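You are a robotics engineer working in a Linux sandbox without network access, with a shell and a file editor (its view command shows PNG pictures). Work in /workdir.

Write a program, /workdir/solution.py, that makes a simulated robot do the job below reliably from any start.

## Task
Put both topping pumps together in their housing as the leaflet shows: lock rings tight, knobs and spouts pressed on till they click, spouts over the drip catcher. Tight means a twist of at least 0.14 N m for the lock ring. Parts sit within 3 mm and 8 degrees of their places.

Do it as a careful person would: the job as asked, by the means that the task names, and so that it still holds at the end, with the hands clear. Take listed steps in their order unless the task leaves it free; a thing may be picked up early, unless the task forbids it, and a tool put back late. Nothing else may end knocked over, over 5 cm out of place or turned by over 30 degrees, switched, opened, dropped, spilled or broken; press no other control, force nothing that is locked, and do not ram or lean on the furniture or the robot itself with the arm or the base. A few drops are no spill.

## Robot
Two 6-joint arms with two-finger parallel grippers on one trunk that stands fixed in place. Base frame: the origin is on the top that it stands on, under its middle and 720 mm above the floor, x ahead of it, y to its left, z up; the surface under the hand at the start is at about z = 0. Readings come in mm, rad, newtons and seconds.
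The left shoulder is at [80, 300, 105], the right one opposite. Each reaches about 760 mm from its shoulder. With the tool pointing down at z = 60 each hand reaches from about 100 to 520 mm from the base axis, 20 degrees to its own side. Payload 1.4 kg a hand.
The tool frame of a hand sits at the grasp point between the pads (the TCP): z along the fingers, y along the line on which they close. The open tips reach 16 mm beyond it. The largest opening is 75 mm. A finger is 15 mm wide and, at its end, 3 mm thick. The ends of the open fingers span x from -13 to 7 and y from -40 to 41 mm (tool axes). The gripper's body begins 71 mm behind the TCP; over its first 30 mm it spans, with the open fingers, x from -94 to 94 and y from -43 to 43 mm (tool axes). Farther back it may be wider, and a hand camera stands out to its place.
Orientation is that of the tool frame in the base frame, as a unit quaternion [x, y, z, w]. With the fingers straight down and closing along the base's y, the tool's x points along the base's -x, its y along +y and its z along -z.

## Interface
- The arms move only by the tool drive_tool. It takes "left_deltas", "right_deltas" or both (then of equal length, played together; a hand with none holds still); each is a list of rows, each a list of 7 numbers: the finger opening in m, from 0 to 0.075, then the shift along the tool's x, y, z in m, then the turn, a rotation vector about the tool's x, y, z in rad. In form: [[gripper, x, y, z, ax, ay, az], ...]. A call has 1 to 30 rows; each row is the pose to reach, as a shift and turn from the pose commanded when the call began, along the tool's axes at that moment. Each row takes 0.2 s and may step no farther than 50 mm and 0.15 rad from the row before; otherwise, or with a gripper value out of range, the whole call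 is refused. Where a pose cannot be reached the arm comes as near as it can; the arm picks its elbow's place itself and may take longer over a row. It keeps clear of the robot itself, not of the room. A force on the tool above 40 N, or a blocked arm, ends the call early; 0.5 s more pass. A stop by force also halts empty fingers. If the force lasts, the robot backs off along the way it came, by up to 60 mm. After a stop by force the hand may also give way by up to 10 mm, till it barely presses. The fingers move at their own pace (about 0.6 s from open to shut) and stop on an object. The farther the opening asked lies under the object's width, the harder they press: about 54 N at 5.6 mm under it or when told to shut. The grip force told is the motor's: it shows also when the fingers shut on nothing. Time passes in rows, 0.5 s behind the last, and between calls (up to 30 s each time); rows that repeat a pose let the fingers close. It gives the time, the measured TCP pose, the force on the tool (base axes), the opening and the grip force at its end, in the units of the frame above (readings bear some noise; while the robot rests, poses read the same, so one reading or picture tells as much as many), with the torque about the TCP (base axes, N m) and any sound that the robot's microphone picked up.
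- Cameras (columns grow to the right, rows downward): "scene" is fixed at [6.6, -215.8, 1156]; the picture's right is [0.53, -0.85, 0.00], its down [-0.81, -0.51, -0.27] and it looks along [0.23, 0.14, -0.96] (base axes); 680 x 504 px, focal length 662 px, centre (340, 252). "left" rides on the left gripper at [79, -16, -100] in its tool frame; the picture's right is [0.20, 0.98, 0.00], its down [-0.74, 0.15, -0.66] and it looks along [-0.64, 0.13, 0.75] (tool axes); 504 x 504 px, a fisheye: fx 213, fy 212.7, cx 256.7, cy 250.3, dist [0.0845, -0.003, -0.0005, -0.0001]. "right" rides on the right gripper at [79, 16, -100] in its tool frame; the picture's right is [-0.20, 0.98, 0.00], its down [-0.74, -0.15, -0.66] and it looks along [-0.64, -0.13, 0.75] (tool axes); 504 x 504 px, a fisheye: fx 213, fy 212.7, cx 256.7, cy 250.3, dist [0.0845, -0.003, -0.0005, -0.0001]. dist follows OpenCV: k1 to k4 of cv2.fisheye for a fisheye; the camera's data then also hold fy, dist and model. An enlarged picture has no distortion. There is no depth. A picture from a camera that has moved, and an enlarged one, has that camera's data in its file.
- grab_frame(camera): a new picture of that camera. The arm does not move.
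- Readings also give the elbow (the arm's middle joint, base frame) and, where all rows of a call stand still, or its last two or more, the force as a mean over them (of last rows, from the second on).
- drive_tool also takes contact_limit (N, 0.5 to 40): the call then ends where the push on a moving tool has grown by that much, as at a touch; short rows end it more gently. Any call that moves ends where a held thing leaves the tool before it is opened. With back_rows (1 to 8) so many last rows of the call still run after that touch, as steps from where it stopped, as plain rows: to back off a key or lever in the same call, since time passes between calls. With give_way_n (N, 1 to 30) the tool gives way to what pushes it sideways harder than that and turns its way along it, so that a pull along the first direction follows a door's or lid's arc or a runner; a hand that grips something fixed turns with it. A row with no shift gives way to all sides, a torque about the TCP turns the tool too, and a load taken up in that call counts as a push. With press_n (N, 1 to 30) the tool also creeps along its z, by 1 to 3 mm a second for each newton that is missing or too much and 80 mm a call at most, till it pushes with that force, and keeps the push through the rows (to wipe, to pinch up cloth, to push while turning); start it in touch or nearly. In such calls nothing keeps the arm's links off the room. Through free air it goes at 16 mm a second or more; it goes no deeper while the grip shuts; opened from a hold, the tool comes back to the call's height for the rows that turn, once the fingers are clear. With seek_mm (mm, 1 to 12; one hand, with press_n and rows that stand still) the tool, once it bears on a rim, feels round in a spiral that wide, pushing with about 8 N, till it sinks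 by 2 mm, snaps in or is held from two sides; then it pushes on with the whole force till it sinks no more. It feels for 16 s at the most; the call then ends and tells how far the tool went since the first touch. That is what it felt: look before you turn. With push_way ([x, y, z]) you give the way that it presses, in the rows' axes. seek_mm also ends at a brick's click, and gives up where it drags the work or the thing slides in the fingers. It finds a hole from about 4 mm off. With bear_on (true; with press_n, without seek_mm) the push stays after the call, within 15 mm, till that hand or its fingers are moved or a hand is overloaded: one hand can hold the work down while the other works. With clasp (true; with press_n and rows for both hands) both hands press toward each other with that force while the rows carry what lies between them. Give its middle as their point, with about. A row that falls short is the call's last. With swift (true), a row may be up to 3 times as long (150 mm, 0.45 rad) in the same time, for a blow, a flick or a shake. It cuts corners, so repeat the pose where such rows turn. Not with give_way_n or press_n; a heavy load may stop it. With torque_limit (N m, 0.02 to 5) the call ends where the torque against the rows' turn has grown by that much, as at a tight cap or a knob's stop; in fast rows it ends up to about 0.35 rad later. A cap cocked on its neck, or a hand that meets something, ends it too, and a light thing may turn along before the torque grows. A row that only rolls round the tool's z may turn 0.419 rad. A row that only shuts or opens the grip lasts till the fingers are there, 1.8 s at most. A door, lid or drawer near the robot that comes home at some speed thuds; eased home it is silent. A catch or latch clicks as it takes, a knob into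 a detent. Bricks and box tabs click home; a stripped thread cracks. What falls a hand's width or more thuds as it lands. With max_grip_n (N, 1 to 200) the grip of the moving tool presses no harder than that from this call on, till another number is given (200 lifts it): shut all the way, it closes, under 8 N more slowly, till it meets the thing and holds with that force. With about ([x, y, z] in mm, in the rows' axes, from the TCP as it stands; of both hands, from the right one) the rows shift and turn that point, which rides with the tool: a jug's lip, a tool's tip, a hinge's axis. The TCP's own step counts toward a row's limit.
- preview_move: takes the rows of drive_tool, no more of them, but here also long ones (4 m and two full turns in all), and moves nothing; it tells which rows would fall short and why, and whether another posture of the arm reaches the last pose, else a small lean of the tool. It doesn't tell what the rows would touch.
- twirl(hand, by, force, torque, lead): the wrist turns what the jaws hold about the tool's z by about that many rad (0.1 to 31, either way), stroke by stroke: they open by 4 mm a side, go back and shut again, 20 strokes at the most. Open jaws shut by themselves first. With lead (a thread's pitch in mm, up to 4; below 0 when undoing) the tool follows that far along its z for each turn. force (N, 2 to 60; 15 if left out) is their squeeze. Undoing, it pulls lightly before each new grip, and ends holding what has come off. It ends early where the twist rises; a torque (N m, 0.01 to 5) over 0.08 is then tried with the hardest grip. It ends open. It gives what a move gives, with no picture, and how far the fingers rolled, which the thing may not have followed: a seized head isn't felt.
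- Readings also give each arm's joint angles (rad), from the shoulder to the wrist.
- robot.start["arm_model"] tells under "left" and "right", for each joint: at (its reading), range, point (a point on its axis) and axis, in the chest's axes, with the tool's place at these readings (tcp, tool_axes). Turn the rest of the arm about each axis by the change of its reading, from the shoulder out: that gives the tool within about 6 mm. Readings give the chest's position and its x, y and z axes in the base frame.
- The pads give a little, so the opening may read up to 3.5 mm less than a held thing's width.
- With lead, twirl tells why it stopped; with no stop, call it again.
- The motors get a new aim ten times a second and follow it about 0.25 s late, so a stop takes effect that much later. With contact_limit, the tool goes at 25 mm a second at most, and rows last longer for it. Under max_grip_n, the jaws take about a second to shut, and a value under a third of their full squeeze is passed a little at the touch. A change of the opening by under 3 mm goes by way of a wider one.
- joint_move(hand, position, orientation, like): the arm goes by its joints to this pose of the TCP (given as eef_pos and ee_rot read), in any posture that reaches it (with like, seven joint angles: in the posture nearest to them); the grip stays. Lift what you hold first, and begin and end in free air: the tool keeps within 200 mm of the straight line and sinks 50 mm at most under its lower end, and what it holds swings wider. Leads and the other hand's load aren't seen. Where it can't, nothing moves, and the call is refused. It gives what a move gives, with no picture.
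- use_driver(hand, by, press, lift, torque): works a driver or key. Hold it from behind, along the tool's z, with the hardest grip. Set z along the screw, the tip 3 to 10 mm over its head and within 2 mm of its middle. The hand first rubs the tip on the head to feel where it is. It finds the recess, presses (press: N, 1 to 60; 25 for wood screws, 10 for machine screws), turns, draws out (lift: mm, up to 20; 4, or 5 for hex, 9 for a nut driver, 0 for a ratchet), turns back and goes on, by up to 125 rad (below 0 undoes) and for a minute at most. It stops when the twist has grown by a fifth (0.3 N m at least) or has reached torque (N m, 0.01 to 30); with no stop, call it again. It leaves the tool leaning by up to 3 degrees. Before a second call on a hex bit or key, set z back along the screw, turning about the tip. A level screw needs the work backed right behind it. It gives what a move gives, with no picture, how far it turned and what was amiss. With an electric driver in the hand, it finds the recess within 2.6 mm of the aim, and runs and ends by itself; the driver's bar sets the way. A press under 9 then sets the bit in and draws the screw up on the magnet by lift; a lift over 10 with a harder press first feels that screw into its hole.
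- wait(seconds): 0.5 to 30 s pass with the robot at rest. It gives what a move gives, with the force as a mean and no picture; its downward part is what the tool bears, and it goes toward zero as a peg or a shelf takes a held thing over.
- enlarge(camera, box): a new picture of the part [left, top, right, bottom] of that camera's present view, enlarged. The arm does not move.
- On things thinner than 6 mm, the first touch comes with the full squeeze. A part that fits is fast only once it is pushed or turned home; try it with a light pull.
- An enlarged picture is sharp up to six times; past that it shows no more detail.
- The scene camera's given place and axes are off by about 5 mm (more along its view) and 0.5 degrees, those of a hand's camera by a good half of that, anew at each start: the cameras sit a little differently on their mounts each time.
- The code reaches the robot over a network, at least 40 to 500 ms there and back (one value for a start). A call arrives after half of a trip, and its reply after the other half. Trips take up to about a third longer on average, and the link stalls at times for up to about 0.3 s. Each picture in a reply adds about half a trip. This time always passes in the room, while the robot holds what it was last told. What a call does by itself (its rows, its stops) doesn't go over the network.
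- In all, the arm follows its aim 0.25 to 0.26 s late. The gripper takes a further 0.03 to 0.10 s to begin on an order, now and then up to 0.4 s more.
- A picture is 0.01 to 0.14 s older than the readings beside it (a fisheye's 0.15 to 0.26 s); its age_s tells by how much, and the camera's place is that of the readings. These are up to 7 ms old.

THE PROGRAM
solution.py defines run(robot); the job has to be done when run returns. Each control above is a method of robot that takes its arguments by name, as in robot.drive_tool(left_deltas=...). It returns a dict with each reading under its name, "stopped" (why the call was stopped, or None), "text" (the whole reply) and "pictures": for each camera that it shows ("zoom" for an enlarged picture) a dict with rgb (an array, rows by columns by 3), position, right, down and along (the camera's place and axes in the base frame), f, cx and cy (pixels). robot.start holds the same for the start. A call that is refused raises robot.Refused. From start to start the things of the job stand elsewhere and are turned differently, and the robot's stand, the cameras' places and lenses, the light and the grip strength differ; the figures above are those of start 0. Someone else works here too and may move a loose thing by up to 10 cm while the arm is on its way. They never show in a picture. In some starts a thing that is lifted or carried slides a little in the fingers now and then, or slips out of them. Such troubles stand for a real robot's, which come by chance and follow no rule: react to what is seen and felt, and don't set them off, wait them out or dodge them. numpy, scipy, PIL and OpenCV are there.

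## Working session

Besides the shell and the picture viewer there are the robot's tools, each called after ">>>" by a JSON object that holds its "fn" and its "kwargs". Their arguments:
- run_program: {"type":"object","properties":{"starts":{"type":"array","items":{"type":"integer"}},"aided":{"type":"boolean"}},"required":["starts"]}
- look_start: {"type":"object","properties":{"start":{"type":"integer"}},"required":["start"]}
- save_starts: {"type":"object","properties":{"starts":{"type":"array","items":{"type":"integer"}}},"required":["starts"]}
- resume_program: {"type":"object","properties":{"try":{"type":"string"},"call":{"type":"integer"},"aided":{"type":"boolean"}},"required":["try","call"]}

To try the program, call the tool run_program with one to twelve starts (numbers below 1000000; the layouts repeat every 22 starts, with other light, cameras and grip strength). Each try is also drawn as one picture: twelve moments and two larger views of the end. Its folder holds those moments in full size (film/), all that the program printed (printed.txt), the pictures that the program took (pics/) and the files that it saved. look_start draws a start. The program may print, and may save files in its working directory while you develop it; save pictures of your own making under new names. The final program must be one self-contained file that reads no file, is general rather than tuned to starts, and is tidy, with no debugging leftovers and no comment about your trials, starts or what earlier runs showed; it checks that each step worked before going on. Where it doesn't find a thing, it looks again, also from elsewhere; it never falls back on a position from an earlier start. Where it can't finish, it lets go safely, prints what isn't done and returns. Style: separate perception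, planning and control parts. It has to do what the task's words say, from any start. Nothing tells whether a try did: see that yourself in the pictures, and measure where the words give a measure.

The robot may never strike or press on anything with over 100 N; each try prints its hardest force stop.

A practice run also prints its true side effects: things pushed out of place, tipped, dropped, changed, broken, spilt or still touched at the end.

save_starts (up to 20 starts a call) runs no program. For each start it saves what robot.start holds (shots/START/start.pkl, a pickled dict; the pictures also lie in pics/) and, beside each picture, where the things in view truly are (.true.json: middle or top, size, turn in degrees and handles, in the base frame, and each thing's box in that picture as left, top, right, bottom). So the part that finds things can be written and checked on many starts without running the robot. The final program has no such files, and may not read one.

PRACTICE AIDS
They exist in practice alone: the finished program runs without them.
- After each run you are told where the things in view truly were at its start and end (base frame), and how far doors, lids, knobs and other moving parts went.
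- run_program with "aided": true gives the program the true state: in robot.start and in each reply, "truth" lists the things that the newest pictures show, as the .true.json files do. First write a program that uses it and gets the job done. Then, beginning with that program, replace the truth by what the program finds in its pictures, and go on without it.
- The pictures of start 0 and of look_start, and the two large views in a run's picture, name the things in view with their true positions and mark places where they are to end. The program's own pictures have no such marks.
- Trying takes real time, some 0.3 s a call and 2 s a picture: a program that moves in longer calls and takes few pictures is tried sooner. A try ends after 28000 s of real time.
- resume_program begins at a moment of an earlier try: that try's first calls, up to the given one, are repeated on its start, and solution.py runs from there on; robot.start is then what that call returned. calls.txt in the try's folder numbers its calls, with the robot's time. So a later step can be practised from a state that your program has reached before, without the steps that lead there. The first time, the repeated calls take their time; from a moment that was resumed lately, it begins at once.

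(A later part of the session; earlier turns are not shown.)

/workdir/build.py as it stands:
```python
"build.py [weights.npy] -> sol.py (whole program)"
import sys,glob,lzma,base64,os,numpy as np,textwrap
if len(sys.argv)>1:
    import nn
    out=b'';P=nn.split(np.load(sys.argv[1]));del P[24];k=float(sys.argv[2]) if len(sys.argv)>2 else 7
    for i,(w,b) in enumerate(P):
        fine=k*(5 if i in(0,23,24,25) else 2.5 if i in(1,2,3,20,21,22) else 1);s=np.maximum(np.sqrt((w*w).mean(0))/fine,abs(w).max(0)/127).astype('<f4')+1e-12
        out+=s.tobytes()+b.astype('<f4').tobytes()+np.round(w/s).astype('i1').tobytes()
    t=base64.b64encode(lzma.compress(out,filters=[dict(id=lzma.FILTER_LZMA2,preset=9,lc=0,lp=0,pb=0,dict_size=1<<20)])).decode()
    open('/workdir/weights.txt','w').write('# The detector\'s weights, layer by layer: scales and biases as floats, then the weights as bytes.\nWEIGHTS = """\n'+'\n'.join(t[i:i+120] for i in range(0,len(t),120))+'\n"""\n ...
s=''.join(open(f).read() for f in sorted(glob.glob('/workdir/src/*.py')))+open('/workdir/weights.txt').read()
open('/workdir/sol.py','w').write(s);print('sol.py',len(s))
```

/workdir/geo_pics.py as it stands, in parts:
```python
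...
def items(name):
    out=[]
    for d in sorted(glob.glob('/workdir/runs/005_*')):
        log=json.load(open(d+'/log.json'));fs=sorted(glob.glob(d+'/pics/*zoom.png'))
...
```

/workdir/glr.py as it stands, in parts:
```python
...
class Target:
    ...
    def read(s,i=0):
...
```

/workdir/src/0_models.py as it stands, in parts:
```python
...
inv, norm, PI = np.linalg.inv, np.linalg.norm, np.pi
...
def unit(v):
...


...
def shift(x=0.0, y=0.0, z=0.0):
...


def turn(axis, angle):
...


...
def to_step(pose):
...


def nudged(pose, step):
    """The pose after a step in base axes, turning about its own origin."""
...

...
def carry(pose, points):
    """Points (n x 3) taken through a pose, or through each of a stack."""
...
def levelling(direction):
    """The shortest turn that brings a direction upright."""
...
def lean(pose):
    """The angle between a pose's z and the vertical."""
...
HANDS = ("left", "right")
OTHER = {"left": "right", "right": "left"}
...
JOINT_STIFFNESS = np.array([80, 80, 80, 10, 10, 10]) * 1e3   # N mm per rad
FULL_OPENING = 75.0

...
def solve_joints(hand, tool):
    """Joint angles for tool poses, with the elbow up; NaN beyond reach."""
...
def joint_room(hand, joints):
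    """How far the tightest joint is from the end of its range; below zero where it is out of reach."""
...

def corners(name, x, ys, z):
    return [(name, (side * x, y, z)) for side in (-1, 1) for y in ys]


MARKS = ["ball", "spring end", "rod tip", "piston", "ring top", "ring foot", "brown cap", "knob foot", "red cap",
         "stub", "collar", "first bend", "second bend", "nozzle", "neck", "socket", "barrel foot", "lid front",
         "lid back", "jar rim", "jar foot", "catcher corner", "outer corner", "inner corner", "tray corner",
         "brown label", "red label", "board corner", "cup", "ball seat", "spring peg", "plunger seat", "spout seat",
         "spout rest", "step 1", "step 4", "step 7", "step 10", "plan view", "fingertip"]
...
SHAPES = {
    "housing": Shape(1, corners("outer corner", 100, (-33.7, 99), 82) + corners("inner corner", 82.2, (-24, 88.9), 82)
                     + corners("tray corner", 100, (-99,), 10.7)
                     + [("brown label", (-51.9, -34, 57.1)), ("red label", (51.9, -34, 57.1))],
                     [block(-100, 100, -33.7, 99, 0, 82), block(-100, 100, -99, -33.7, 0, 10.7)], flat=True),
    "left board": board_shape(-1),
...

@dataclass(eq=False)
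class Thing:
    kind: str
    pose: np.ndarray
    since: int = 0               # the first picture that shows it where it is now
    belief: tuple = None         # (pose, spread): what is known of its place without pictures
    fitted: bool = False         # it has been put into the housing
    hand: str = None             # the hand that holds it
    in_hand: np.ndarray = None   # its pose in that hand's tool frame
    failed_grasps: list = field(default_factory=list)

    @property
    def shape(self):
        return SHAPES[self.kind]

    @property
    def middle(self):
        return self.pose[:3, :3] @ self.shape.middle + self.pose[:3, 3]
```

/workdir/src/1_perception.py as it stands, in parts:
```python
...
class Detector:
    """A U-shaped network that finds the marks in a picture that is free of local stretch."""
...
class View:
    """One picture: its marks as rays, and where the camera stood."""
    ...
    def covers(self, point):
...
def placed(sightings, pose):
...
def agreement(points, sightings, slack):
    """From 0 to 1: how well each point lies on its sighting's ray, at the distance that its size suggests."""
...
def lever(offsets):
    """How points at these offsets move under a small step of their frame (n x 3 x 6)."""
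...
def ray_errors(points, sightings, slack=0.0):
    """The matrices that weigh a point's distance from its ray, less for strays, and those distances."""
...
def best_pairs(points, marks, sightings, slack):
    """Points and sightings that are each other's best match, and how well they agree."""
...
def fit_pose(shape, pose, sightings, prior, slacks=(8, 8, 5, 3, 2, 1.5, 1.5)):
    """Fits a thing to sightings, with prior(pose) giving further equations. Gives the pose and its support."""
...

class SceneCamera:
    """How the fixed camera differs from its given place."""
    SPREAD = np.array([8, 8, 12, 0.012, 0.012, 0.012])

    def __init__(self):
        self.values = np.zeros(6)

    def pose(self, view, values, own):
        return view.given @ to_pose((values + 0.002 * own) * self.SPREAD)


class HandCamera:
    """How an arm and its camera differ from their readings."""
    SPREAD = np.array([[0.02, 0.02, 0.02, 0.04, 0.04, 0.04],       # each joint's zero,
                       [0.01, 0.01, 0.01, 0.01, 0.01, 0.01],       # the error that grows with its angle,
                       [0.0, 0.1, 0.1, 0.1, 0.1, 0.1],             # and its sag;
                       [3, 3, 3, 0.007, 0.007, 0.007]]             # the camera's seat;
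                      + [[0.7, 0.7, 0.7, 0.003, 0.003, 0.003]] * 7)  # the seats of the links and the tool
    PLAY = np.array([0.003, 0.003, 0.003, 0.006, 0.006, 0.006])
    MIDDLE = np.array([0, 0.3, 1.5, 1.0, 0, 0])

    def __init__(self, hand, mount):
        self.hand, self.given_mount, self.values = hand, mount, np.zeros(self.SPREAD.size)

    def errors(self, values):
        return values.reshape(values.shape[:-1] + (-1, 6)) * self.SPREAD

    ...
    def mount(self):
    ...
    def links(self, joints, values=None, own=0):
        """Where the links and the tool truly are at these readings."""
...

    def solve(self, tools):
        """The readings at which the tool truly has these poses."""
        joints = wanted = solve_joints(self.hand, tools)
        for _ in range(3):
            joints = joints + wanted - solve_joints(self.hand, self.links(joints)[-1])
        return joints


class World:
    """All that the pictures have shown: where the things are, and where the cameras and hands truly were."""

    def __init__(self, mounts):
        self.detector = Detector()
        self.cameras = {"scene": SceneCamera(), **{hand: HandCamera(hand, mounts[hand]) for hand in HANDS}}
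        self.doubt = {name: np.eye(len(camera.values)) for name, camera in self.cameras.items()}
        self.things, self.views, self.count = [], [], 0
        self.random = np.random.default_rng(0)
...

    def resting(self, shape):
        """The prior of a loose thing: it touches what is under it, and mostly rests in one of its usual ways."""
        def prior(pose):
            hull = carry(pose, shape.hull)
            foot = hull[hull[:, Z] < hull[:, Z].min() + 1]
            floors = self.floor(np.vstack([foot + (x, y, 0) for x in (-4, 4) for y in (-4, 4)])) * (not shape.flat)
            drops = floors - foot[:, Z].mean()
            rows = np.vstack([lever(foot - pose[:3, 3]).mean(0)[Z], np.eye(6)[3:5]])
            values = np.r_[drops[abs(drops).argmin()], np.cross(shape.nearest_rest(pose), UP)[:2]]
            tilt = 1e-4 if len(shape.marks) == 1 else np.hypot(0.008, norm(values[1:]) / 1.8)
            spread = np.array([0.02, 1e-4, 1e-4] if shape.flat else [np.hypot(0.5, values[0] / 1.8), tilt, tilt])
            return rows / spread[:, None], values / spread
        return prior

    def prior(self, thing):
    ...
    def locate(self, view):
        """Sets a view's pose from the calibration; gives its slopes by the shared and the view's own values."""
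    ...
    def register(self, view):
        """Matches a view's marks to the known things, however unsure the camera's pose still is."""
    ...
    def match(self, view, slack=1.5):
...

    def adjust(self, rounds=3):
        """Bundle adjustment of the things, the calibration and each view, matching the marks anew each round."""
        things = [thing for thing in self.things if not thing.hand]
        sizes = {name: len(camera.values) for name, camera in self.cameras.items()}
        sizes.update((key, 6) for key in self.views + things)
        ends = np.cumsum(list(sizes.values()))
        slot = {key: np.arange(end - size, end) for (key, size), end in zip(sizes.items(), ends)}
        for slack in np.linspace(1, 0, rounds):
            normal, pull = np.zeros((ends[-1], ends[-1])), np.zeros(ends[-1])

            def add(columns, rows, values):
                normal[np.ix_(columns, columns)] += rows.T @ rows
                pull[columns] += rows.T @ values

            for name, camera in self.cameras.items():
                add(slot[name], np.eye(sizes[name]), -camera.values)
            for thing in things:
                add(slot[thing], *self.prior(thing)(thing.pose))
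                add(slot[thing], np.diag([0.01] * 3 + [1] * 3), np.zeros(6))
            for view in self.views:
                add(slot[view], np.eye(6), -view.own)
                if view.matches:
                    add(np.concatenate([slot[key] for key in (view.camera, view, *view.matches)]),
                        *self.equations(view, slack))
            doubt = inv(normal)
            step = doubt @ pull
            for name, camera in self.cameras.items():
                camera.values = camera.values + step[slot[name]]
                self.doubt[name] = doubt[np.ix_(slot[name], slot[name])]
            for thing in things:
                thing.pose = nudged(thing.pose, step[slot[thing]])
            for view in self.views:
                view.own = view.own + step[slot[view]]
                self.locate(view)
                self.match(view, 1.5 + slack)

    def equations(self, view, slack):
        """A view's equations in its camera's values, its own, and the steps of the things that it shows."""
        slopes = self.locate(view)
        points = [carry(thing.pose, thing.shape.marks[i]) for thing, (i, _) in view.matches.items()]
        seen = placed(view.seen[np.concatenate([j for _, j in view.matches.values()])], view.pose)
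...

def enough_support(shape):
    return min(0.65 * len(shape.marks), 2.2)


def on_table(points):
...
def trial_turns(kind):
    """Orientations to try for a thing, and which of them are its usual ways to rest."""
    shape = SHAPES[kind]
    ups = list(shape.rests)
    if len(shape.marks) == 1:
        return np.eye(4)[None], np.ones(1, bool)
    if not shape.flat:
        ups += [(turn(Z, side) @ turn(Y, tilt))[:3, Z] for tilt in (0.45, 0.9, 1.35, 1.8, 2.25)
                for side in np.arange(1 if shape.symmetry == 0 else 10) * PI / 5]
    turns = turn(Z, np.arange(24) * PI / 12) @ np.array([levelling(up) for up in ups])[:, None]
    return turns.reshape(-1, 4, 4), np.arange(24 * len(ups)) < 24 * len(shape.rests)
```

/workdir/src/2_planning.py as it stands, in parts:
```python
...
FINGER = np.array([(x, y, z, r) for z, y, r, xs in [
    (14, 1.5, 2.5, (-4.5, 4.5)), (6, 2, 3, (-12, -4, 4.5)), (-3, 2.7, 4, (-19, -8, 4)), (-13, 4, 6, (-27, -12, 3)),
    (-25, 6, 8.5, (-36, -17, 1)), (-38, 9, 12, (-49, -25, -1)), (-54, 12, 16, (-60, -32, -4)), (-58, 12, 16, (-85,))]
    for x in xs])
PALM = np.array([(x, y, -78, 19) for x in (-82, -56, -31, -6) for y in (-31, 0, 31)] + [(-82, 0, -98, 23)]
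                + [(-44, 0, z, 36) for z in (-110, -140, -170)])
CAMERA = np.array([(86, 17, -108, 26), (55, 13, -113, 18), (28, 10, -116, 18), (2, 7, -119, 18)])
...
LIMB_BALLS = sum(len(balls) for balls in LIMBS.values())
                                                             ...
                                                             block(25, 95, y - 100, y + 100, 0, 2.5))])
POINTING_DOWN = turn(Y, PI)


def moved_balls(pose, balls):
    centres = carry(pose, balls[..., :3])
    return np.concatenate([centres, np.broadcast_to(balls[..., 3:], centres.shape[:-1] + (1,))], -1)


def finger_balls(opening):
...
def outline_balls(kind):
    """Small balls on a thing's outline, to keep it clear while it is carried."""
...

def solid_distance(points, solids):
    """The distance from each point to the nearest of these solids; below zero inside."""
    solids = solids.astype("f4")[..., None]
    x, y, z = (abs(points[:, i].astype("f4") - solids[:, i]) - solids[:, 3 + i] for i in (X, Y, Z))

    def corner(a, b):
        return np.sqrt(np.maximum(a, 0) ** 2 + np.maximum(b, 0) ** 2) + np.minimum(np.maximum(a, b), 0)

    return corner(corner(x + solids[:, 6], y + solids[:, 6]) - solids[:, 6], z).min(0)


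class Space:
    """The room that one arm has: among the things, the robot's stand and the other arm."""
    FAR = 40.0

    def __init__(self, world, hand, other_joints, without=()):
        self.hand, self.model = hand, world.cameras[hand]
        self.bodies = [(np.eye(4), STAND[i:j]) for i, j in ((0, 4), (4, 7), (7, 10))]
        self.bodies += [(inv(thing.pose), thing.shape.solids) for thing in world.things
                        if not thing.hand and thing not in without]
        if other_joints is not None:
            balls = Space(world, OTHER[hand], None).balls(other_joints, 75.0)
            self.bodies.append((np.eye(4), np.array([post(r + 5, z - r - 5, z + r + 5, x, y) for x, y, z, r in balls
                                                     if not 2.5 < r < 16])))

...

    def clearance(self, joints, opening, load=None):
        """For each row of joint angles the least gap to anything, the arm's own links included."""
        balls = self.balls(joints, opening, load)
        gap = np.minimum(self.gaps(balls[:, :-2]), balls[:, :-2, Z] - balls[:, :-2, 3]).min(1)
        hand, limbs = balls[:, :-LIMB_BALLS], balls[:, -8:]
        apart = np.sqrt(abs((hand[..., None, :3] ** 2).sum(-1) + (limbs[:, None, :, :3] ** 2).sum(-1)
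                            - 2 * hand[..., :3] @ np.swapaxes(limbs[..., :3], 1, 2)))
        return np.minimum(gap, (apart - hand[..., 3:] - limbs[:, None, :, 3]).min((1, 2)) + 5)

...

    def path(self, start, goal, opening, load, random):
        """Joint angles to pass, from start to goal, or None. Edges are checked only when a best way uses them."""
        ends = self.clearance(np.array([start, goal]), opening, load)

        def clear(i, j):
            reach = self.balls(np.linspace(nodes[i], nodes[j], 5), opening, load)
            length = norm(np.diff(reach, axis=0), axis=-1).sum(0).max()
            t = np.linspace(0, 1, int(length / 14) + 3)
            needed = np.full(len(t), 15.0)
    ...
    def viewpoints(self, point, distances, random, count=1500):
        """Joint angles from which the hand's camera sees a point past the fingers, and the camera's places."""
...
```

```bash
cd /workdir; python3 - <<'E'
s=open('src/1_perception.py').read()
s=s.replace('''                       [3, 3, 3, 0.007, 0.007, 0.007]]             # the camera's seat;
                      + [[0.7, 0.7, 0.7, 0.003, 0.003, 0.003]] * 7)  # the seats of the links and the tool
    PLAY = np.array([0.003, 0.003, 0.003, 0.006, 0.006, 0.006])''','''                       [3, 3, 3, 0.007, 0.007, 0.007],             # the seats of the camera,
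                       [5, 5, 4, 0.006, 0.006, 0.006]]             # of the shoulder,
                      + [[0.5] * 3 + [0.002] * 3] * 6)             # and of the other links and the tool
    PLAY = np.array([0.0015, 0.0015, 0.0015, 0.003, 0.003, 0.003])''')
s=s.replace('''    def solve(self, tools):
        """The readings''','''    def fingertip_equations(self, view):
        """What the fingertips in a view tell about the camera's seat."""
        tips = np.outer([-1, 1], [0, view.opening / 2 + 1.2, 0]) + [0, 0, 16]
        seen = placed(view.seen, self.mount)
        i, j, _ = best_pairs(tips, np.full(2, MARKS.index("fingertip")), seen, 3)
        weigh, error = ray_errors(tips[i], seen[j], 1)
        rows = np.zeros((3 * len(i),) + self.SPREAD.shape)
        slopes = -weigh @ lever(tips[i] - self.mount[:3, 3]) @ np.kron(np.eye(2), self.mount[:3, :3])
        rows[:, 3] = slopes.reshape(-1, 6) * self.SPREAD[3]
        return rows.reshape(-1, self.SPREAD.size), -error.ravel()

    def solve(self, tools):
        """The readings''')
a=s.index("class World:");b=s.index("    def resting(self, shape):")
s=s[:a]+'''class Equations:
    """Normal equations in the steps of several unknowns, each known by a key."""

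    def __init__(self, sizes):
        self.sizes, total = dict(sizes), sum(sizes.values())
        self.normal, self.pull = np.zeros((total, total)), np.zeros(total)

    def columns(self, keys):
        ends = dict(zip(self.sizes, np.cumsum(list(self.sizes.values()))))
        return np.concatenate([np.arange(ends[key] - self.sizes[key], ends[key]) for key in keys])

    def extended(self, keys):
        """A copy with a further pose among its unknowns for each key."""
        other, n = Equations(self.sizes | dict.fromkeys(keys, 6)), len(self.pull)
        other.normal[:n, :n], other.pull[:n] = self.normal, self.pull
        return other

    def add(self, keys, rows, values):
        columns = self.columns(keys)
        self.normal[np.ix_(columns, columns)] += rows.T @ rows
        self.pull[columns] += rows.T @ values

    def eliminate(self, key):
        """Takes an unknown out, and keeps what it tells about the others."""
        gone, kept = self.columns([key]), self.columns([other for other in self.sizes if other is not key])
        tie = self.normal[np.ix_(gone, kept)]
        gain = np.linalg.solve(self.normal[np.ix_(gone, gone)] + 1e-4 * np.eye(6), tie).T
        self.normal, self.pull = self.normal[np.ix_(kept, kept)] - gain @ tie, self.pull[kept] - gain @ self.pull[gone]
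        self.normal = (self.normal + self.normal.T) / 2
        del self.sizes[key]


class World:
    """All that the pictures have shown: where the things are, and where the cameras and hands truly were."""

    def __init__(self, mounts):
        self.detector = Detector()
        self.cameras = {"scene": SceneCamera(), **{hand: HandCamera(hand, mounts[hand]) for hand in HANDS}}
        self.doubt = {name: np.eye(len(camera.values)) for name, camera in self.cameras.items()}
        self.memory = Equations({name: len(camera.values) for name, camera in self.cameras.items()})
        self.things, self.views, self.count = [], [], 0
        self.random = np.random.default_rng(0)

    def all(self, kind):
        return [thing for thing in self.things if thing.kind == kind]

    def missing(self):
        return [kind for kind, shape in SHAPES.items() if len(self.all(kind)) < shape.count]

    def add_view(self, camera, picture, joints=None, opening=None):
        view = View(self.count, camera, picture, self.detector, joints, opening)
        self.count += 1
        self.views.append(view)
        self.register(view)
        return view

    def remember(self, keep=0):
        """Boils all but the newest views down to equations."""
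        while len(self.views) > keep:
            view = self.views.pop(0)
            self.memory = self.memory.extended([view])
            self.add_equations(self.memory, view, 0.3)
            self.memory.eliminate(view)

    def loosen(self, thing, pose=None, spread=None, since=None):
        """The thing has moved, or may have: earlier pictures no longer hold it. Without a spread it rests."""
        self.memory.add([thing], *self.prior(thing)(thing.pose))
        self.memory.eliminate(thing)
        self.memory = self.memory.extended([thing])
        thing.pose = thing.pose if pose is None else pose
        thing.belief = spread and (thing.pose, spread)
        thing.since = self.count if since is None else since
        for view in self.views:
            view.matches.pop(thing, None)

    def forget(self, thing):
        self.loosen(thing)
        self.memory.eliminate(thing)
        self.things.remove(thing)

    def shelves(self):
        """The surfaces above the table that a part may lie on: each a pose and a solid."""
        return ([(board.pose, board.shape.solids[0]) for board in self.all("left board") + self.all("right board")]
                + [(body.pose, body.shape.solids[1]) for body in self.all("body") if body.fitted])

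    def floor(self, points):
        """The height of what is under each point."""
        height = np.zeros(points.shape[:-1])
        for pose, solid in self.shelves():
            over = (abs(carry(inv(pose), points)[..., :2] - solid[:2]) < solid[3:5]).all(-1)
            height[over] = pose[Z, 3] + solid[Z] + solid[3 + Z]
        return height

'''+s[b:]
a=s.index("    def adjust(self");b=s.index("def enough_support")
s=s[:a]+'''    def adjust(self, rounds=3):
        """Bundle adjustment of the things, the calibration and each view, matching the marks anew each round."""
        for slack in np.linspace(1, 0, rounds):
            system = self.memory.extended(self.views)
            for name, camera in self.cameras.items():
                system.add([name], np.eye(len(camera.values)), -camera.values)
            for thing in self.things:
                system.add([thing], np.diag([0.01] * 3 + [1] * 3), np.zeros(6))
                if not thing.hand:
                    system.add([thing], *self.prior(thing)(thing.pose))
            for view in self.views:
                self.add_equations(system, view, slack)
            doubt = inv(system.normal)
            step = doubt @ system.pull
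            self.memory.pull -= self.memory.normal @ step[:len(self.memory.pull)]
            for name, camera in self.cameras.items():
                columns = system.columns([name])
                camera.values, self.doubt[name] = camera.values + step[columns], doubt[np.ix_(columns, columns)]
            for thing in self.things:
                thing.pose = nudged(thing.pose, step[system.columns([thing])])
            for view in self.views:
                view.own = view.own + step[system.columns([view])]
                self.locate(view)
                self.match(view, 1.5 + slack)

    def add_equations(self, system, view, slack):
        """A view's equations in its camera's values, its own, and the steps of the things that it shows."""
        system.add([view], np.eye(6), -view.own)
        if view.opening is not None:
            system.add([view.camera], *self.cameras[view.camera].fingertip_equations(view))
        if not view.matches:
            return
        slopes = self.locate(view)
        points = [carry(thing.pose, thing.shape.marks[i]) for thing, (i, _) in view.matches.items()]
        seen = placed(view.seen[np.concatenate([j for _, j in view.matches.values()])], view.pose)
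        weigh, error = ray_errors(np.vstack(points), seen, slack)
        by_thing = block_diag(*[lever(p - thing.pose[:3, 3]).reshape(-1, 6) for p, thing in zip(points, view.matches)])
        rows = np.concatenate([-lever(np.vstack(points) - view.pose[:3, 3]) @ slopes,
                               by_thing.reshape(len(seen), 3, -1)], -1)
        system.add([view.camera, view, *view.matches], (weigh @ rows).reshape(3 * len(seen), -1), -error.ravel())

    def propose(self, kind, sightings):
        """The best place for a resting thing of this kind among these sightings, and its support."""
        shape = SHAPES[kind]
        sightings = sightings[np.isin(sightings["mark"], shape.mark_ids)]
        best = None, 0.0
        if sightings["trust"].sum() < enough_support(shape):
            return best
        turns, odds = trial_turns(kind)
        marks = carry(turns, shape.marks)
        heights = marks[..., Z] - carry(turns, shape.hull)[..., Z].min(1, keepdims=True)
        i, j = np.nonzero(shape.mark_ids[:, None] == sightings["mark"])
        groups = np.flatnonzero(np.diff(i, prepend=-1) | np.diff(sightings["view"][j], prepend=-1))
        seeds = sightings[sightings["ray"][:, Z] < -0.1]
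        trials = []
        for seed in seeds[np.argsort(seeds["ray"][:, Z] - 3 * seeds["trust"])[:8]]:
            for level in {3.0, LID_LEVEL if self.floor(at_height(seed, np.array([LID_LEVEL + 10])))[0] > 50 else 3.0}:
                for k in np.flatnonzero(shape.mark_ids == seed["mark"]):
                    origins = at_height(seed, heights[:, k] + level) - marks[:, k]
                    agree = agreement(marks[:, i] + origins[:, None], sightings[j], 4 + shape.radius / 12)
                    votes = np.maximum.reduceat(agree * sightings["trust"][j], groups, axis=1).sum(1)
                    votes *= odds * on_table(origins)
                    trials.append((votes.max(), shift(*origins[votes.argmax()]) @ turns[votes.argmax()]))
        for votes, pose in sorted(trials, key=lambda trial: -trial[0])[:3]:
            if votes > 0.4 * enough_support(shape):
                pose, support = fit_pose(shape, pose, sightings, self.resting(shape))
                if support > max(best[1] * 1.05, enough_support(shape)) and not self.occupied(shape, pose):
                    best = pose, support
        return best

    def occupied(self, shape, pose):
        """Whether a thing with this pose would lie within one of another kind."""
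        middle = carry(pose, shape.middle[None])
        return any(solid_distance(carry(inv(other.pose), middle), other.shape.solids)[0] < (other.shape.radius < 80)
                   for other in self.things if other.shape is not shape and not (shape.flat or other.shape.flat))

    def discover(self, views, kinds=SHAPES):
        """Adds the things that are still missing, as far as these views show them."""
        for kind in kinds:
            while kind in self.missing():
                pose, _ = self.propose(kind, sightings_in(views))
                if pose is None:
                    break
                self.things.append(Thing(kind, pose, views[0].number))
                self.memory = self.memory.extended(self.things[-1:])
                for view in views:
                    self.match(view, 3)

    def revise(self, views):
        """Follows the things that these views show somewhere else than before. Gives them."""
        moved = []
        for thing in self.things:
            if thing.fitted or thing.hand or not any(view.covers(thing.middle) for view in views):
                continue
            seen = sightings_in(views, thing)
            seen = seen[np.isin(seen["mark"], thing.shape.mark_ids)]
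            seen = seen[norm(np.cross(thing.middle - seen["origin"], seen["ray"]), axis=1) < 130 + thing.shape.radius]
            to_beat = 1.5 * support_for(thing, views) + 0.3
            if seen["trust"].sum() < to_beat:
                continue
            pose, support = self.propose(thing.kind, seen)
            if support > to_beat and norm(carry(pose, thing.shape.middle[None]) - thing.middle) < 140:
                motion = pose @ inv(thing.pose)
                for part in self.things:
                    if part.fitted and thing.kind == "housing":
                        self.loosen(part, motion @ part.pose, SEATED, views[0].number)
                self.loosen(thing, pose, since=views[0].number)
                moved.append(thing)
                for view in views:
                    self.match(view, 3)
        return moved

    def follow(self, part, views, spread):
        """Fits a part that is near its expected pose but doesn't rest on the table. Gives its support."""
        part.pose, support = fit_pose(part.shape, part.pose, sightings_in(views, part), spread)
        return support


LID_LEVEL = 113.0
SEATED = (1.5, 1.5, 1.0, 0.01, 0.01, 0.02)   # the spread of a fitted part about its place


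def sightings_in(views, of=None):
    return np.concatenate([view.sightings(of) for view in views])


def support_for(thing, views):
    """About how many of its marks these views show where they should be."""
    support = 0.0
    for view in views:
        seen = view.sightings(thing)
        _, j, agree = best_pairs(carry(thing.pose, thing.shape.marks), thing.shape.mark_ids, seen, 1.5)
        support += agree @ seen["trust"][j]
    return support


def at_height(sighting, heights):
    return sighting["origin"] + np.outer((heights - sighting["origin"][Z]) / sighting["ray"][Z], sighting["ray"])


'''+s[b:]
s=s.replace('"""Orientations to try for a thing, and which of them are its usual ways to rest."""','"""Orientations to try for a thing, and how much each is to be expected."""')
s=s.replace("return np.eye(4)[None], np.ones(1, bool)","return np.eye(4)[None], np.ones(1)")
s=s.replace("return turns.reshape(-1, 4, 4), np.arange(24 * len(ups)) < 24 * len(shape.rests)","""odds = [0.65 if i >= len(shape.rests) else 1 if up[Z] == ups[0][Z] else 0.8 for i, up in enumerate(ups)]
    return turns.reshape(-1, 4, 4), np.repeat(odds, 24)""")
open('src/1_perception.py','w').write(s)

# solid_distance belongs to the models now
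p=open('src/2_planning.py').read();a=p.index("def solid_distance");b=p.index("class Space:");f=p[a:b];open('src/2_planning.py','w').write(p[:a]+p[b:])
m=open('src/0_models.py').read();m=m.replace("def corners(name",f+"def corners(name");open('src/0_models.py','w').write(m)
E
cat train2.log; python3 build.py w2.npy; OPENBLAS_NUM_THREADS=1 python3 t_cal2.py 008_start7
```

```text
291s it 1549 heat 3.511 err 1.535 scale 0.254 aux 2.534 gn 203.8 w 121
583s it 3009 heat 3.269 err 1.467 scale 0.233 aux 2.365 gn 197.4 w 136
sol.py 454118
008_start7 21.97304344177246
left board[137] [339. 418.  22.]; ball[22] [ 4.1 -0.7 -0. ] 0/0; housing[61] [-1.6 -1.8  0. ] 0/0; right board[382] [334. -74.  22.]; leaflet[93] [586. 163. 138.]; jar[101] [ 0.7 -6.2 -0.6] 4/5; body[75] [ 0.8 -0.4 -0.1] 0/0; body[88] [-2.3 -4.4 -2.1] 0/0; ball[40] [-0.6 -3.1 -0.1] 0/0; spring[74] [-1.9 -1.3  0.4] 0/0; spring[6] [ 24.4 -22.9 -23.9] 90/0; plunger[61] [-6.8 -4.  -0.6] 0/0; plunger[32] [-2.9  1.6  0.3] 1/0; ring[131] [-4.4 -5.6 -0.1] 0/0; ring[25] [-0.2  2.5  0. ] 0/0; brown knob[47] [-109.2 -549.3    0.3] 0/180; spout[161] [ -82.9 -687.2    0.9] 96/96; spout[51] [ -83.  -681.7    0.6] 96/96; catcher[73] [-5.1 -7.6 -8.3] 2/0; jar[25] [-179.9  204.5   23.6] 131/5; 
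left matches 19.34090909090909 of 37.70454545454545 own [0.4 0.2 0.3 1.1 1.4 1. ]
[[-12.2   6.2  -2.2 -44.6 -17.7  12.5]
 [ -1.9   4.8   4.1  -0.5  -5.2   0. ]
 [  0.    5.8   1.9   6.    1.7   0. ]]
[[ -0.3  -0.4  -7.    3.9  -1.9  -0.5 -11.1  -0.8   3.   -1.   -7.4  -1.1]
 [ -0.    0.    0.   -0.8   0.1  -0.1   0.    0.    0.1  -0.9  -0.   -0.1]
 [ -0.    0.    0.2  -0.9  -0.1  -0.1  -0.1   0.   -0.   -0.   -0.    0.9]
 [ -0.1   0.5  -0.1  -0.    0.5   0.    0.1  -0.   -0.1   0.2   0.2   0.1]]
right matches 18.40909090909091 of 31.204545454545453 own [0.5 0.2 0.3 1.2 1.6 0.9]
[[-10.8  -0.   -3.4  71.9  -0.8  31.8]
 [  0.8   3.7   7.    5.3  -3.3   0.1]
 [  0.    5.5   3.    9.4   0.3   0. ]]
[[ 4.6 -2.4  1.4  0.8  3.4  2.5 10.3 -3.4 -3.1  5.9  3.1 -1. ]
 [ 0.1  0.  -0.  -0.  -0.  -0.1  0.   0.   0.1 -0.1 -0.   0.5]
 [-0.1  0.   0.1  0.9  0.2  1.   0.1  0.  -0.1 -0.   0.1  0.2]
 [ 0.1  0.1  0.1 -0.   0.3  0.1  0.2 -0.1  0.1 -0.1 -0.   0.2]]
```

```bash
cd /workdir; python3 - <<'E'
s=open('src/1_perception.py').read()
a=s.index("    def follow(self");b=s.index("LID_LEVEL = ")
s=s[:a]+'''    def follow(self, part, views, prior):
        """Fits a part that is near where it is expected, though not on the table. Gives its support."""
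        seen = sightings_in(views, part)
        near, near_support = fit_pose(part.shape, part.pose, seen, prior, (4, 4, 3, 2, 1.5, 1.5))
        far, far_support = fit_pose(part.shape, part.pose, seen, prior, (20, 20, 14, 10, 8, 5, 3, 2, 1.5, 1.5))
        part.pose = far if far_support > 1.3 * near_support + 0.5 else near
        for view in views:
            i, j, _ = best_pairs(carry(part.pose, part.shape.marks), part.shape.mark_ids, placed(view.seen, view.pose), 3)
            if part.hand:
                view.seen = np.delete(view.seen, j)
            self.match(view)
        return max(near_support, far_support)


'''+s[b:]
s=s.replace('''class SceneCamera:''','''def gripped(tool, in_hand):
    """The prior of a held part: it sits in the fingers as before, unless it is clearly seen to have slid."""
    def prior(pose):
        implied = pose @ inv(in_hand)
        error = to_step(inv(tool) @ implied)
        rows = np.kron(np.eye(2), tool[:3, :3].T) @ np.vstack([lever((implied - pose)[None, :3, 3])[0], np.eye(6)[3:]])
        spread = np.hypot([2, 1, 2, 0.015, 0.03, 0.02], error / 2)
        return rows / spread[:, None], -error / spread
    return prior


class SceneCamera:''')
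open('src/1_perception.py','w').write(s)

p=open('src/2_planning.py').read()
a=p.index("    def clearance(self");b=p.index("    def path(self")
p=p[:a]+'''    def clearances(self, joints, opening, load=None):
        """For each row of joint angles the least gap at the fingertips and the load, and that of all the rest."""
        balls = self.balls(joints, opening, load)
        gap = np.minimum(self.gaps(balls[:, :-2]), balls[:, :-2, Z] - balls[:, :-2, 3])
        small = balls[:, :-2, 3] < 5
        hand, limbs = balls[:, :-LIMB_BALLS], balls[:, -8:]
        apart = np.sqrt(abs((hand[..., None, :3] ** 2).sum(-1) + (limbs[:, None, :, :3] ** 2).sum(-1)
                            - 2 * hand[..., :3] @ np.swapaxes(limbs[..., :3], 1, 2)))
        from_itself = (apart - hand[..., 3:] - limbs[:, None, :, 3]).min((1, 2)) + 5
        return np.where(small, gap, self.FAR).min(1), np.minimum(np.where(small, self.FAR, gap).min(1), from_itself)

    def clearance(self, joints, opening, load=None):
        return np.minimum(*self.clearances(joints, opening, load))

    def rate(self, stages, openings):
        """The cost of each candidate, inf where it fails. Each stage holds one tool pose for each candidate."""
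        strain, solutions = np.zeros(len(openings)), []
        for tools in stages:
            alive = np.flatnonzero(np.isfinite(strain))
            joints = np.zeros((len(strain), 6))
            joints[alive] = found = self.model.solve(tools[alive])
            room = np.nan_to_num(np.minimum(found[:, 2] - 0.45, 1.3 - abs(found[:, 4]))) / 2
            room = np.minimum(room, joint_room(self.hand, found))
            solutions.append(joints)
            room[abs(joints - solutions[0])[alive].max(1) > 1.2] = 0
            strain[alive] = np.maximum(strain[alive], np.where(room > 0.04, 3 * np.exp(-room.clip(0) / 0.08), np.inf))
        gaps = np.full((2, len(strain)), self.FAR)
        for joints in solutions:
            alive = np.flatnonzero(np.isfinite(strain) & (gaps.min(0) > -self.daring))
            if len(alive):
                gaps[:, alive] = np.minimum(gaps[:, alive], self.clearances(joints[alive], openings[alive]))
        crowding = 2 * np.exp(-gaps.clip(-10) / [[1.5], [5]]).sum(0)
        return np.where(gaps.min(0) > -self.daring, strain + crowding, np.inf)

    def access(self, poses, grasps, rise):
        """For each grasp the cost of reaching a part at the best of some poses that look alike, and that pose."""
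        tools = (poses @ grasps["pose"][:, None]).reshape(-1, 4, 4)
        tips = carry(tools, finger_balls(grasps["width"].repeat(len(poses)))[:, [0, 1, len(FINGER), len(FINGER) + 1], :3])
        hopeful = (tools[:, Z, Z] < 0.2) & (tips[..., Z].min(1) > 2.5)
        hopeful[hopeful] = joint_room(self.hand, solve_joints(self.hand, tools[hopeful])) > -0.08
        cost = np.full(len(tools), np.inf)
        tools, openings = tools[hopeful], opening_for(grasps["width"]).repeat(len(poses))[hopeful]
        stages = [tools, shift(z=rise) @ tools, tools @ shift(z=-STAND_OFF), tools @ shift(z=-STAND_OFF / 2),
                  shift(z=rise / 2) @ tools]
        cost[hopeful] = self.rate(stages, openings) + 0.8 * (PI - lean(tools)) ** 2
        cost = cost.reshape(len(grasps), len(poses))
        return cost.min(1), cost.argmin(1)

'''+p[b:]
p=p.replace('''    def __init__(self, world, hand, other_joints, without=()):
        self.hand, self.model = hand, world.cameras[hand]''','''    def __init__(self, world, hand, other_postures=(), without=(), daring=0.0):
        self.hand, self.model, self.daring = hand, world.cameras[hand], daring''')
p=p.replace('''        if other_joints is not None:
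            balls = Space(world, OTHER[hand], None).balls(other_joints, 75.0)''','''        for joints in other_postures:
            balls = Space(world, OTHER[hand]).balls(joints, FULL_OPENING)''').replace("75.0","FULL_OPENING")
p=p.replace('''POINTING_DOWN = turn(Y, PI)
''','''POINTING_DOWN = turn(Y, PI)
STAND_OFF = 55.0   # the hand comes and leaves along its fingers for this far
LIFT = 45.0        # a part is lifted straight up by this much


def opening_for(width):
    return np.minimum(width + 11, FULL_OPENING)
''')
a=p.index("@dataclass\nclass Handling")
p=p[:a-2]+'''
    def sight(self, cameras, point):
        """For each camera's place, how free its line of sight to the point is: the least gap, as an angle."""
        ways = np.arange(30, 400, 12)
        spots = point + unit(cameras - point)[:, None] * ways[:, None]
        return (self.gaps(np.concatenate([spots, 0 * spots[..., :1]], -1)) / ways.clip(0, 130)).min(1)


@dataclass
class Handling:
    """How a kind of part is gripped."""
    grips: list      # each: poses in the part (the fingers close along y and may tilt about it), width, cost
    backs: tuple     # how far the TCP may stay behind such a point
    squeeze: float   # N
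    weight: float    # N


def round_about(point, count):
    return shift(*point) @ turn(Z, np.arange(count) * 2 * PI / count)


ACROSS = turn(Z, PI / 2)
KNOB = Handling([(shift(z=18), 36, 0)], (0, 4, 8, 11), 50, 0.2)
HANDLING = {
    "jar": Handling([(shift(0, y, 86), 58, abs(y) / 40) for y in (-30, 0, 30)]
                    + [(shift(x, y, 88), 2.2, 1.5 + abs(y) / 40) for x in (-28, 28) for y in (-25, 0, 25)]
                    + [(shift(0, y, 88) @ ACROSS, 2.2, 2.5) for y in (-54, 54)], (0,), 35, 0.8),
    "body": Handling([(round_about((0, 0, 104), 16), 33.5, 0)]
                     + [(round_about((0, y, 89), 2), 62, 1.5) for y in (-45, -14, 20)], (1, 6), 50, 2.0),
    "ball": Handling([(shift(z=8), 16, 0)], (9, 10.5, 12, 13.3), 20, 0.15),
    "spring": Handling([(shift(z=z), 23.5, (58 - z) / 30) for z in (58, 45)], (0, 7, 11), 20, 0.1),
    "plunger": Handling([(shift(z=z), 10, (70 - z) / 30) for z in (70, 55)], (0, 11, 14, 17), 35, 0.4),
    "ring": Handling([(shift(z=9), 46, 0)], (4, 7, 10, 13), 35, 0.2),
    "brown knob": KNOB,
    "red knob": KNOB,
    "spout": Handling([(round_about((0, 0, 19), 12), 17, 0), (round_about((0, 0, 36), 12), 12, 0.2),
                       (round_about((0, -16, 48.3), 2), 12, 0.5)]
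                      + [(shift(0, -25, 48.3) @ turn(Y, roll) @ round_about((0, 0, 0), 2), 12, 1)
                         for roll in (-1.67, -1.2, 1.2, 1.67)], (2, 11, 14, 17), 54, 0.5),
    "catcher": Handling([(shift(z=12) @ ACROSS, 39, 0)]
                        + [(shift(x, 0, 12), 52, abs(x) / 50) for x in (-78, -40, 0, 40, 78)]
                        + [(shift(x, y, 14), 2, 1 + abs(x) / 50) for x in (-46, -9, 9, 46) for y in (-25, 25)],
                        (6, 9, 12), 35, 0.6),
}
GRASP = np.dtype([("pose", float, (4, 4)), ("width", float), ("cost", float)])


@cache
def grasps_for(kind):
    """All tool poses, in the part's frame, at which only the pads meet it."""
    handling, found = HANDLING[kind], []
    tilts = np.radians([0, 10, 20, 30, 38, 45, 52, 60, 75, 90, 105, 120, 128, 135, 142, 150, 165, 180])
    tilts = np.zeros(1) if kind == "ball" else np.r_[tilts, -tilts[1:-1]]
    for frames, width, cost in handling.grips:
        balls = np.vstack([finger_balls(width + 9), PALM, CAMERA * [1, 0, 1, 1.2]])
        balls = np.vstack([balls - (0, 0, way, 0) for way in (0, 12, 25, 40)])
        for back in handling.backs:
            for tool in (frames.reshape(-1, 1, 4, 4) @ turn(Y, tilts) @ POINTING_DOWN @ shift(z=-back)).reshape(-1, 4, 4):
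                if (solid_distance(carry(tool, balls[:, :3]), SHAPES[kind].solids) > balls[:, 3]).all():
                    found.append((tool, width, cost + (back / 13) ** 3))
    return np.array(found, GRASP)


@cache
def alike(kind):
    """The turns that leave a part looking the same."""
    shape = SHAPES[kind]
    turns = round_about((0, 0, 0), shape.symmetry or 24)
    tilts = {"ball": np.radians([0, -12, 12, -25, 25, -37, 37, -50]), "spring": np.array([0, PI])}.get(kind, np.zeros(1))
    middle = shift(z=shape.middle[Z])
    return (turns[:, None] @ middle @ turn(Y, tilts) @ inv(middle)).reshape(-1, 4, 4)


@dataclass(eq=False)
class Place:
    """Where a part is let go: on the table, or on the thing that it is fitted to."""
    offset: np.ndarray
    rise: float = LIFT   # it comes straight down from this far above
    base: Thing = None
    cost: float = 0.0

    @property
    def pose(self):
        return self.base.pose @ self.offset if self.base else self.offset


@dataclass
class Move:
    """One hand takes a part and lets go of it at a place."""
    part: Thing
    hand: str
    grasp: np.void
    start_turn: np.ndarray   # which of the poses that look alike is meant, where it lies
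    place: Place
    end_turn: np.ndarray     # and at the place

    @property
    def take(self):
        return self.part.pose @ self.start_turn @ self.grasp["pose"]

    @property
    def give(self):
        return self.place.pose @ self.end_turn @ (inv(self.part.in_hand) if self.part.hand else self.grasp["pose"])


class Route:
    """The ways to bring one part to one of its places, setting it down for a new grip where need be."""
    MOVE_COST = 4.0

    def __init__(self, world, part, places, daring):
        self.world, self.part, self.goals = world, part, len(places)
        self.spaces = [Space(world, hand, without=[part], daring=daring) for hand in HANDS]
        self.grasps = grasps_for(part.kind)
        if part.hand:
            self.grasps = np.append(self.grasps, np.array([(inv(part.in_hand), part.width, 0)], GRASP))
        self.places, self.costs, self.turns = [], [], []
        for place in [Place(part.pose), *places]:
            self.add(place)
        if part.hand:
            self.costs[0][:], self.turns[0][:] = np.inf, 0
            self.costs[0][HANDS.index(part.hand), -1] = 0
        for pose in part.failed_grasps:
            apart = to_step(inv(pose) @ self.grasps["pose"]) / [8, 8, 8, 0.4, 0.4, 0.4]
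            for costs in self.costs[bool(part.hand):]:
                costs += 2 * np.exp(-(apart ** 2).sum(1))

    def add(self, place, useful=None):
        costs, turns = np.full((2, len(self.grasps)), np.inf), np.zeros((2, len(self.grasps)), int)
        for i, space in enumerate(self.spaces):
            some = slice(None) if useful is None else useful[i]
            costs[i, some], turns[i, some] = space.access(place.pose @ alike(self.part.kind), self.grasps[some], place.rise)
        self.places.append(place)
        self.costs.append(costs + place.cost + self.grasps["cost"] / 2)
        self.turns.append(turns)

    def add_set_downs(self, count, random, all_grasps):
        """Adds free spots on the table or a board; unless all_grasps, only for the grasps of the two ends."""
        useful = None if all_grasps else np.isfinite(self.costs[:1 + self.goals]).any(0)
        shape, space = self.part.shape, self.spaces[0]
        centre = np.median([thing.middle[Y] for thing in self.world.things if thing.shape.flat])
        for _ in range(150 * count):
            up = shape.rests[random.integers(len(shape.rests)) * (random.random() < 0.7)]
            if up[Z] < self.part.pose[Z, Z] - 0.6 and up[Z] < shape.rests[0, Z]:
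                continue
            spot = random.uniform([110, -150], [500, 150]) + [0, random.choice([0, 0, centre, self.part.middle[Y]])]
            pose = shift(*spot) @ turn(Z, random.uniform(-PI, PI)) @ levelling(up) @ shift(*-shape.middle)
            hull = carry(pose, shape.hull)
            foot = hull[hull[:, Z] < hull[:, Z].min() + 12]
            floor = self.world.floor(np.vstack([foot + (x, y, 0) for x in (-10, 10) for y in (-10, 10)]))
            pose = shift(z=floor[0] - hull[:, Z].min()) @ pose
            outline = moved_balls(pose, outline_balls(self.part.kind))
            outline[:, Z] = outline[:, Z].clip(floor[0] + 16)
            if np.ptp(floor) == 0 and floor[0] < 20 and abs(spot[Y] - centre) < 430 and space.gaps(outline).min() > 13:
                self.add(Place(pose, cost=1.5 * (shape.symmetry == 0 and abs(up[Z]) < 0.5)), useful)
                count -= 1
            if not count:
                break

    def best(self):
        """For each goal the cost of the cheapest way there, and the place to go to first."""
        costs = np.array(self.costs).reshape(len(self.costs), -1)
        edges = np.array([(row + costs).min(1) for row in costs]) + self.MOVE_COST
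        edges[1:1 + self.goals] = np.inf
        total, first = edges[0], np.arange(len(edges))
        for _ in range(3):
            through = total[:, None] + edges
            first = np.where(through.min(0) < total, first[through.argmin(0)], first)
            total = np.minimum(total, through.min(0))
        return total[1:1 + self.goals], first[1:1 + self.goals]

    def move_to(self, index):
        hand, grasp = np.unravel_index(np.argmin(self.costs[0] + self.costs[index]), self.costs[0].shape)
        start, end = alike(self.part.kind)[[self.turns[0][hand, grasp], self.turns[index][hand, grasp]]]
        return Move(self.part, HANDS[hand], self.grasps[grasp], start, self.places[index], end)


def plan_move(world, parts, places, random, daring):
    """The first move of the cheapest way to bring one of the parts to one of the places, or None."""
    routes = [Route(world, part, places, daring) for part in parts]
    for effort, good_enough in enumerate((12, 15, 17, 20, 24, 28, 34, 60)):
        for route in routes * (effort > 0):
            route.add_set_downs(10, random, all_grasps=effort > 3)
        totals, firsts = map(np.array, zip(*[route.best() for route in routes]))
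        left_over = totals[::-1, ::-1].clip(0, 16) if totals.shape == (2, 2) else 0
        part, place = np.unravel_index(np.argmin(1.1 * totals + left_over), totals.shape)
        if totals[part, place] < good_enough:
            return routes[part].move_to(firsts[part, place])
    return None


def plan_set_down(world, part, random):
    """A move that puts the held part down anywhere safe, or None."""
    route = Route(world, part, [], 2.0)
    route.add_set_downs(40, random, all_grasps=False)
    costs = [np.inf] + [(route.costs[0] + costs).min() for costs in route.costs[1:]]
    return route.move_to(np.argmin(costs)) if np.isfinite(min(costs)) else None


def plan_watch(world, hand, now, worker_postures, point, random):
    """Postures, the best first, in which the idle hand is out of the way and sees a point from the side.

    The last of the worker's postures is the one that it has when it is watched."""
    space, worker = Space(world, hand, worker_postures), world.cameras[OTHER[hand]]
    joints, cameras = space.viewpoints(point, (200, 520), random)
    camera_now = space.model.links(now)[-1] @ space.model.mount
    aim = unit(carry(inv(camera_now), point[None]))[0]
    if aim[Y] < -0.2 and aim[Z] > 0.68 and space.clearance(now[None], FULL_OPENING)[0] > 25:
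        joints, cameras = np.vstack([joints, now]), np.vstack([cameras, camera_now[:3, 3]])
    ways = unit(cameras - point)
    workers_way = unit((worker.links(worker_postures[-1])[-1] @ worker.mount)[:3, 3] - point)
    free = Space(world, hand, worker_postures[-1:]).sight(cameras, point)
    effort = norm(joints - now, axis=1)
    cost = (norm(cameras - point, axis=1) / 300 + 3 * (ways @ workers_way) ** 2 + 4 * (ways[:, Z] - 0.5) ** 2
            - 6 * free.clip(-0.4, 0.25) + 0.25 * effort + 0.8 * (effort > 0)
            - space.clearance(joints, FULL_OPENING) / 25)
    return joints[np.argsort(cost)[:4]]
'''
open('src/2_planning.py','w').write(p)
m=open('src/0_models.py').read();m=m.replace("    failed_grasps: list","    width: float = 0.0           # between the fingers that hold it\n    failed_grasps: list");open('src/0_models.py','w').write(m)
E
python3 build.py; OPENBLAS_NUM_THREADS=1 python3 - <<'E'
from sol import *
import time
for k in HANDLING: t=time.time();g=grasps_for(k);print(k,len(g),len(alike(k)),round(time.time()-t,2),len(outline_balls(k)),dict(zip(*np.unique(g['width'],return_counts=True))).values())
E
cat train2.log
```

```text
sol.py 465451
jar 12 2 0.02 50 dict_values([np.int64(12)])
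body 270 1 0.08 29 dict_values([np.int64(270)])
ball 4 192 0.0 11 dict_values([np.int64(4)])
spring 204 48 0.01 20 dict_values([np.int64(204)])
plunger 216 24 0.01 8 dict_values([np.int64(216)])
ring 136 24 0.0 24 dict_values([np.int64(136)])
brown knob 136 24 0.01 24 dict_values([np.int64(136)])
red knob 136 24 0.01 24 dict_values([np.int64(136)])
spout 1835 1 0.2 16 dict_values([np.int64(701), np.int64(1134)])
catcher 617 2 0.06 16 dict_values([np.int64(250), np.int64(15), np.int64(352)])
291s it 1549 heat 3.511 err 1.535 scale 0.254 aux 2.534 gn 203.8 w 121
583s it 3009 heat 3.269 err 1.467 scale 0.233 aux 2.365 gn 197.4 w 136
```

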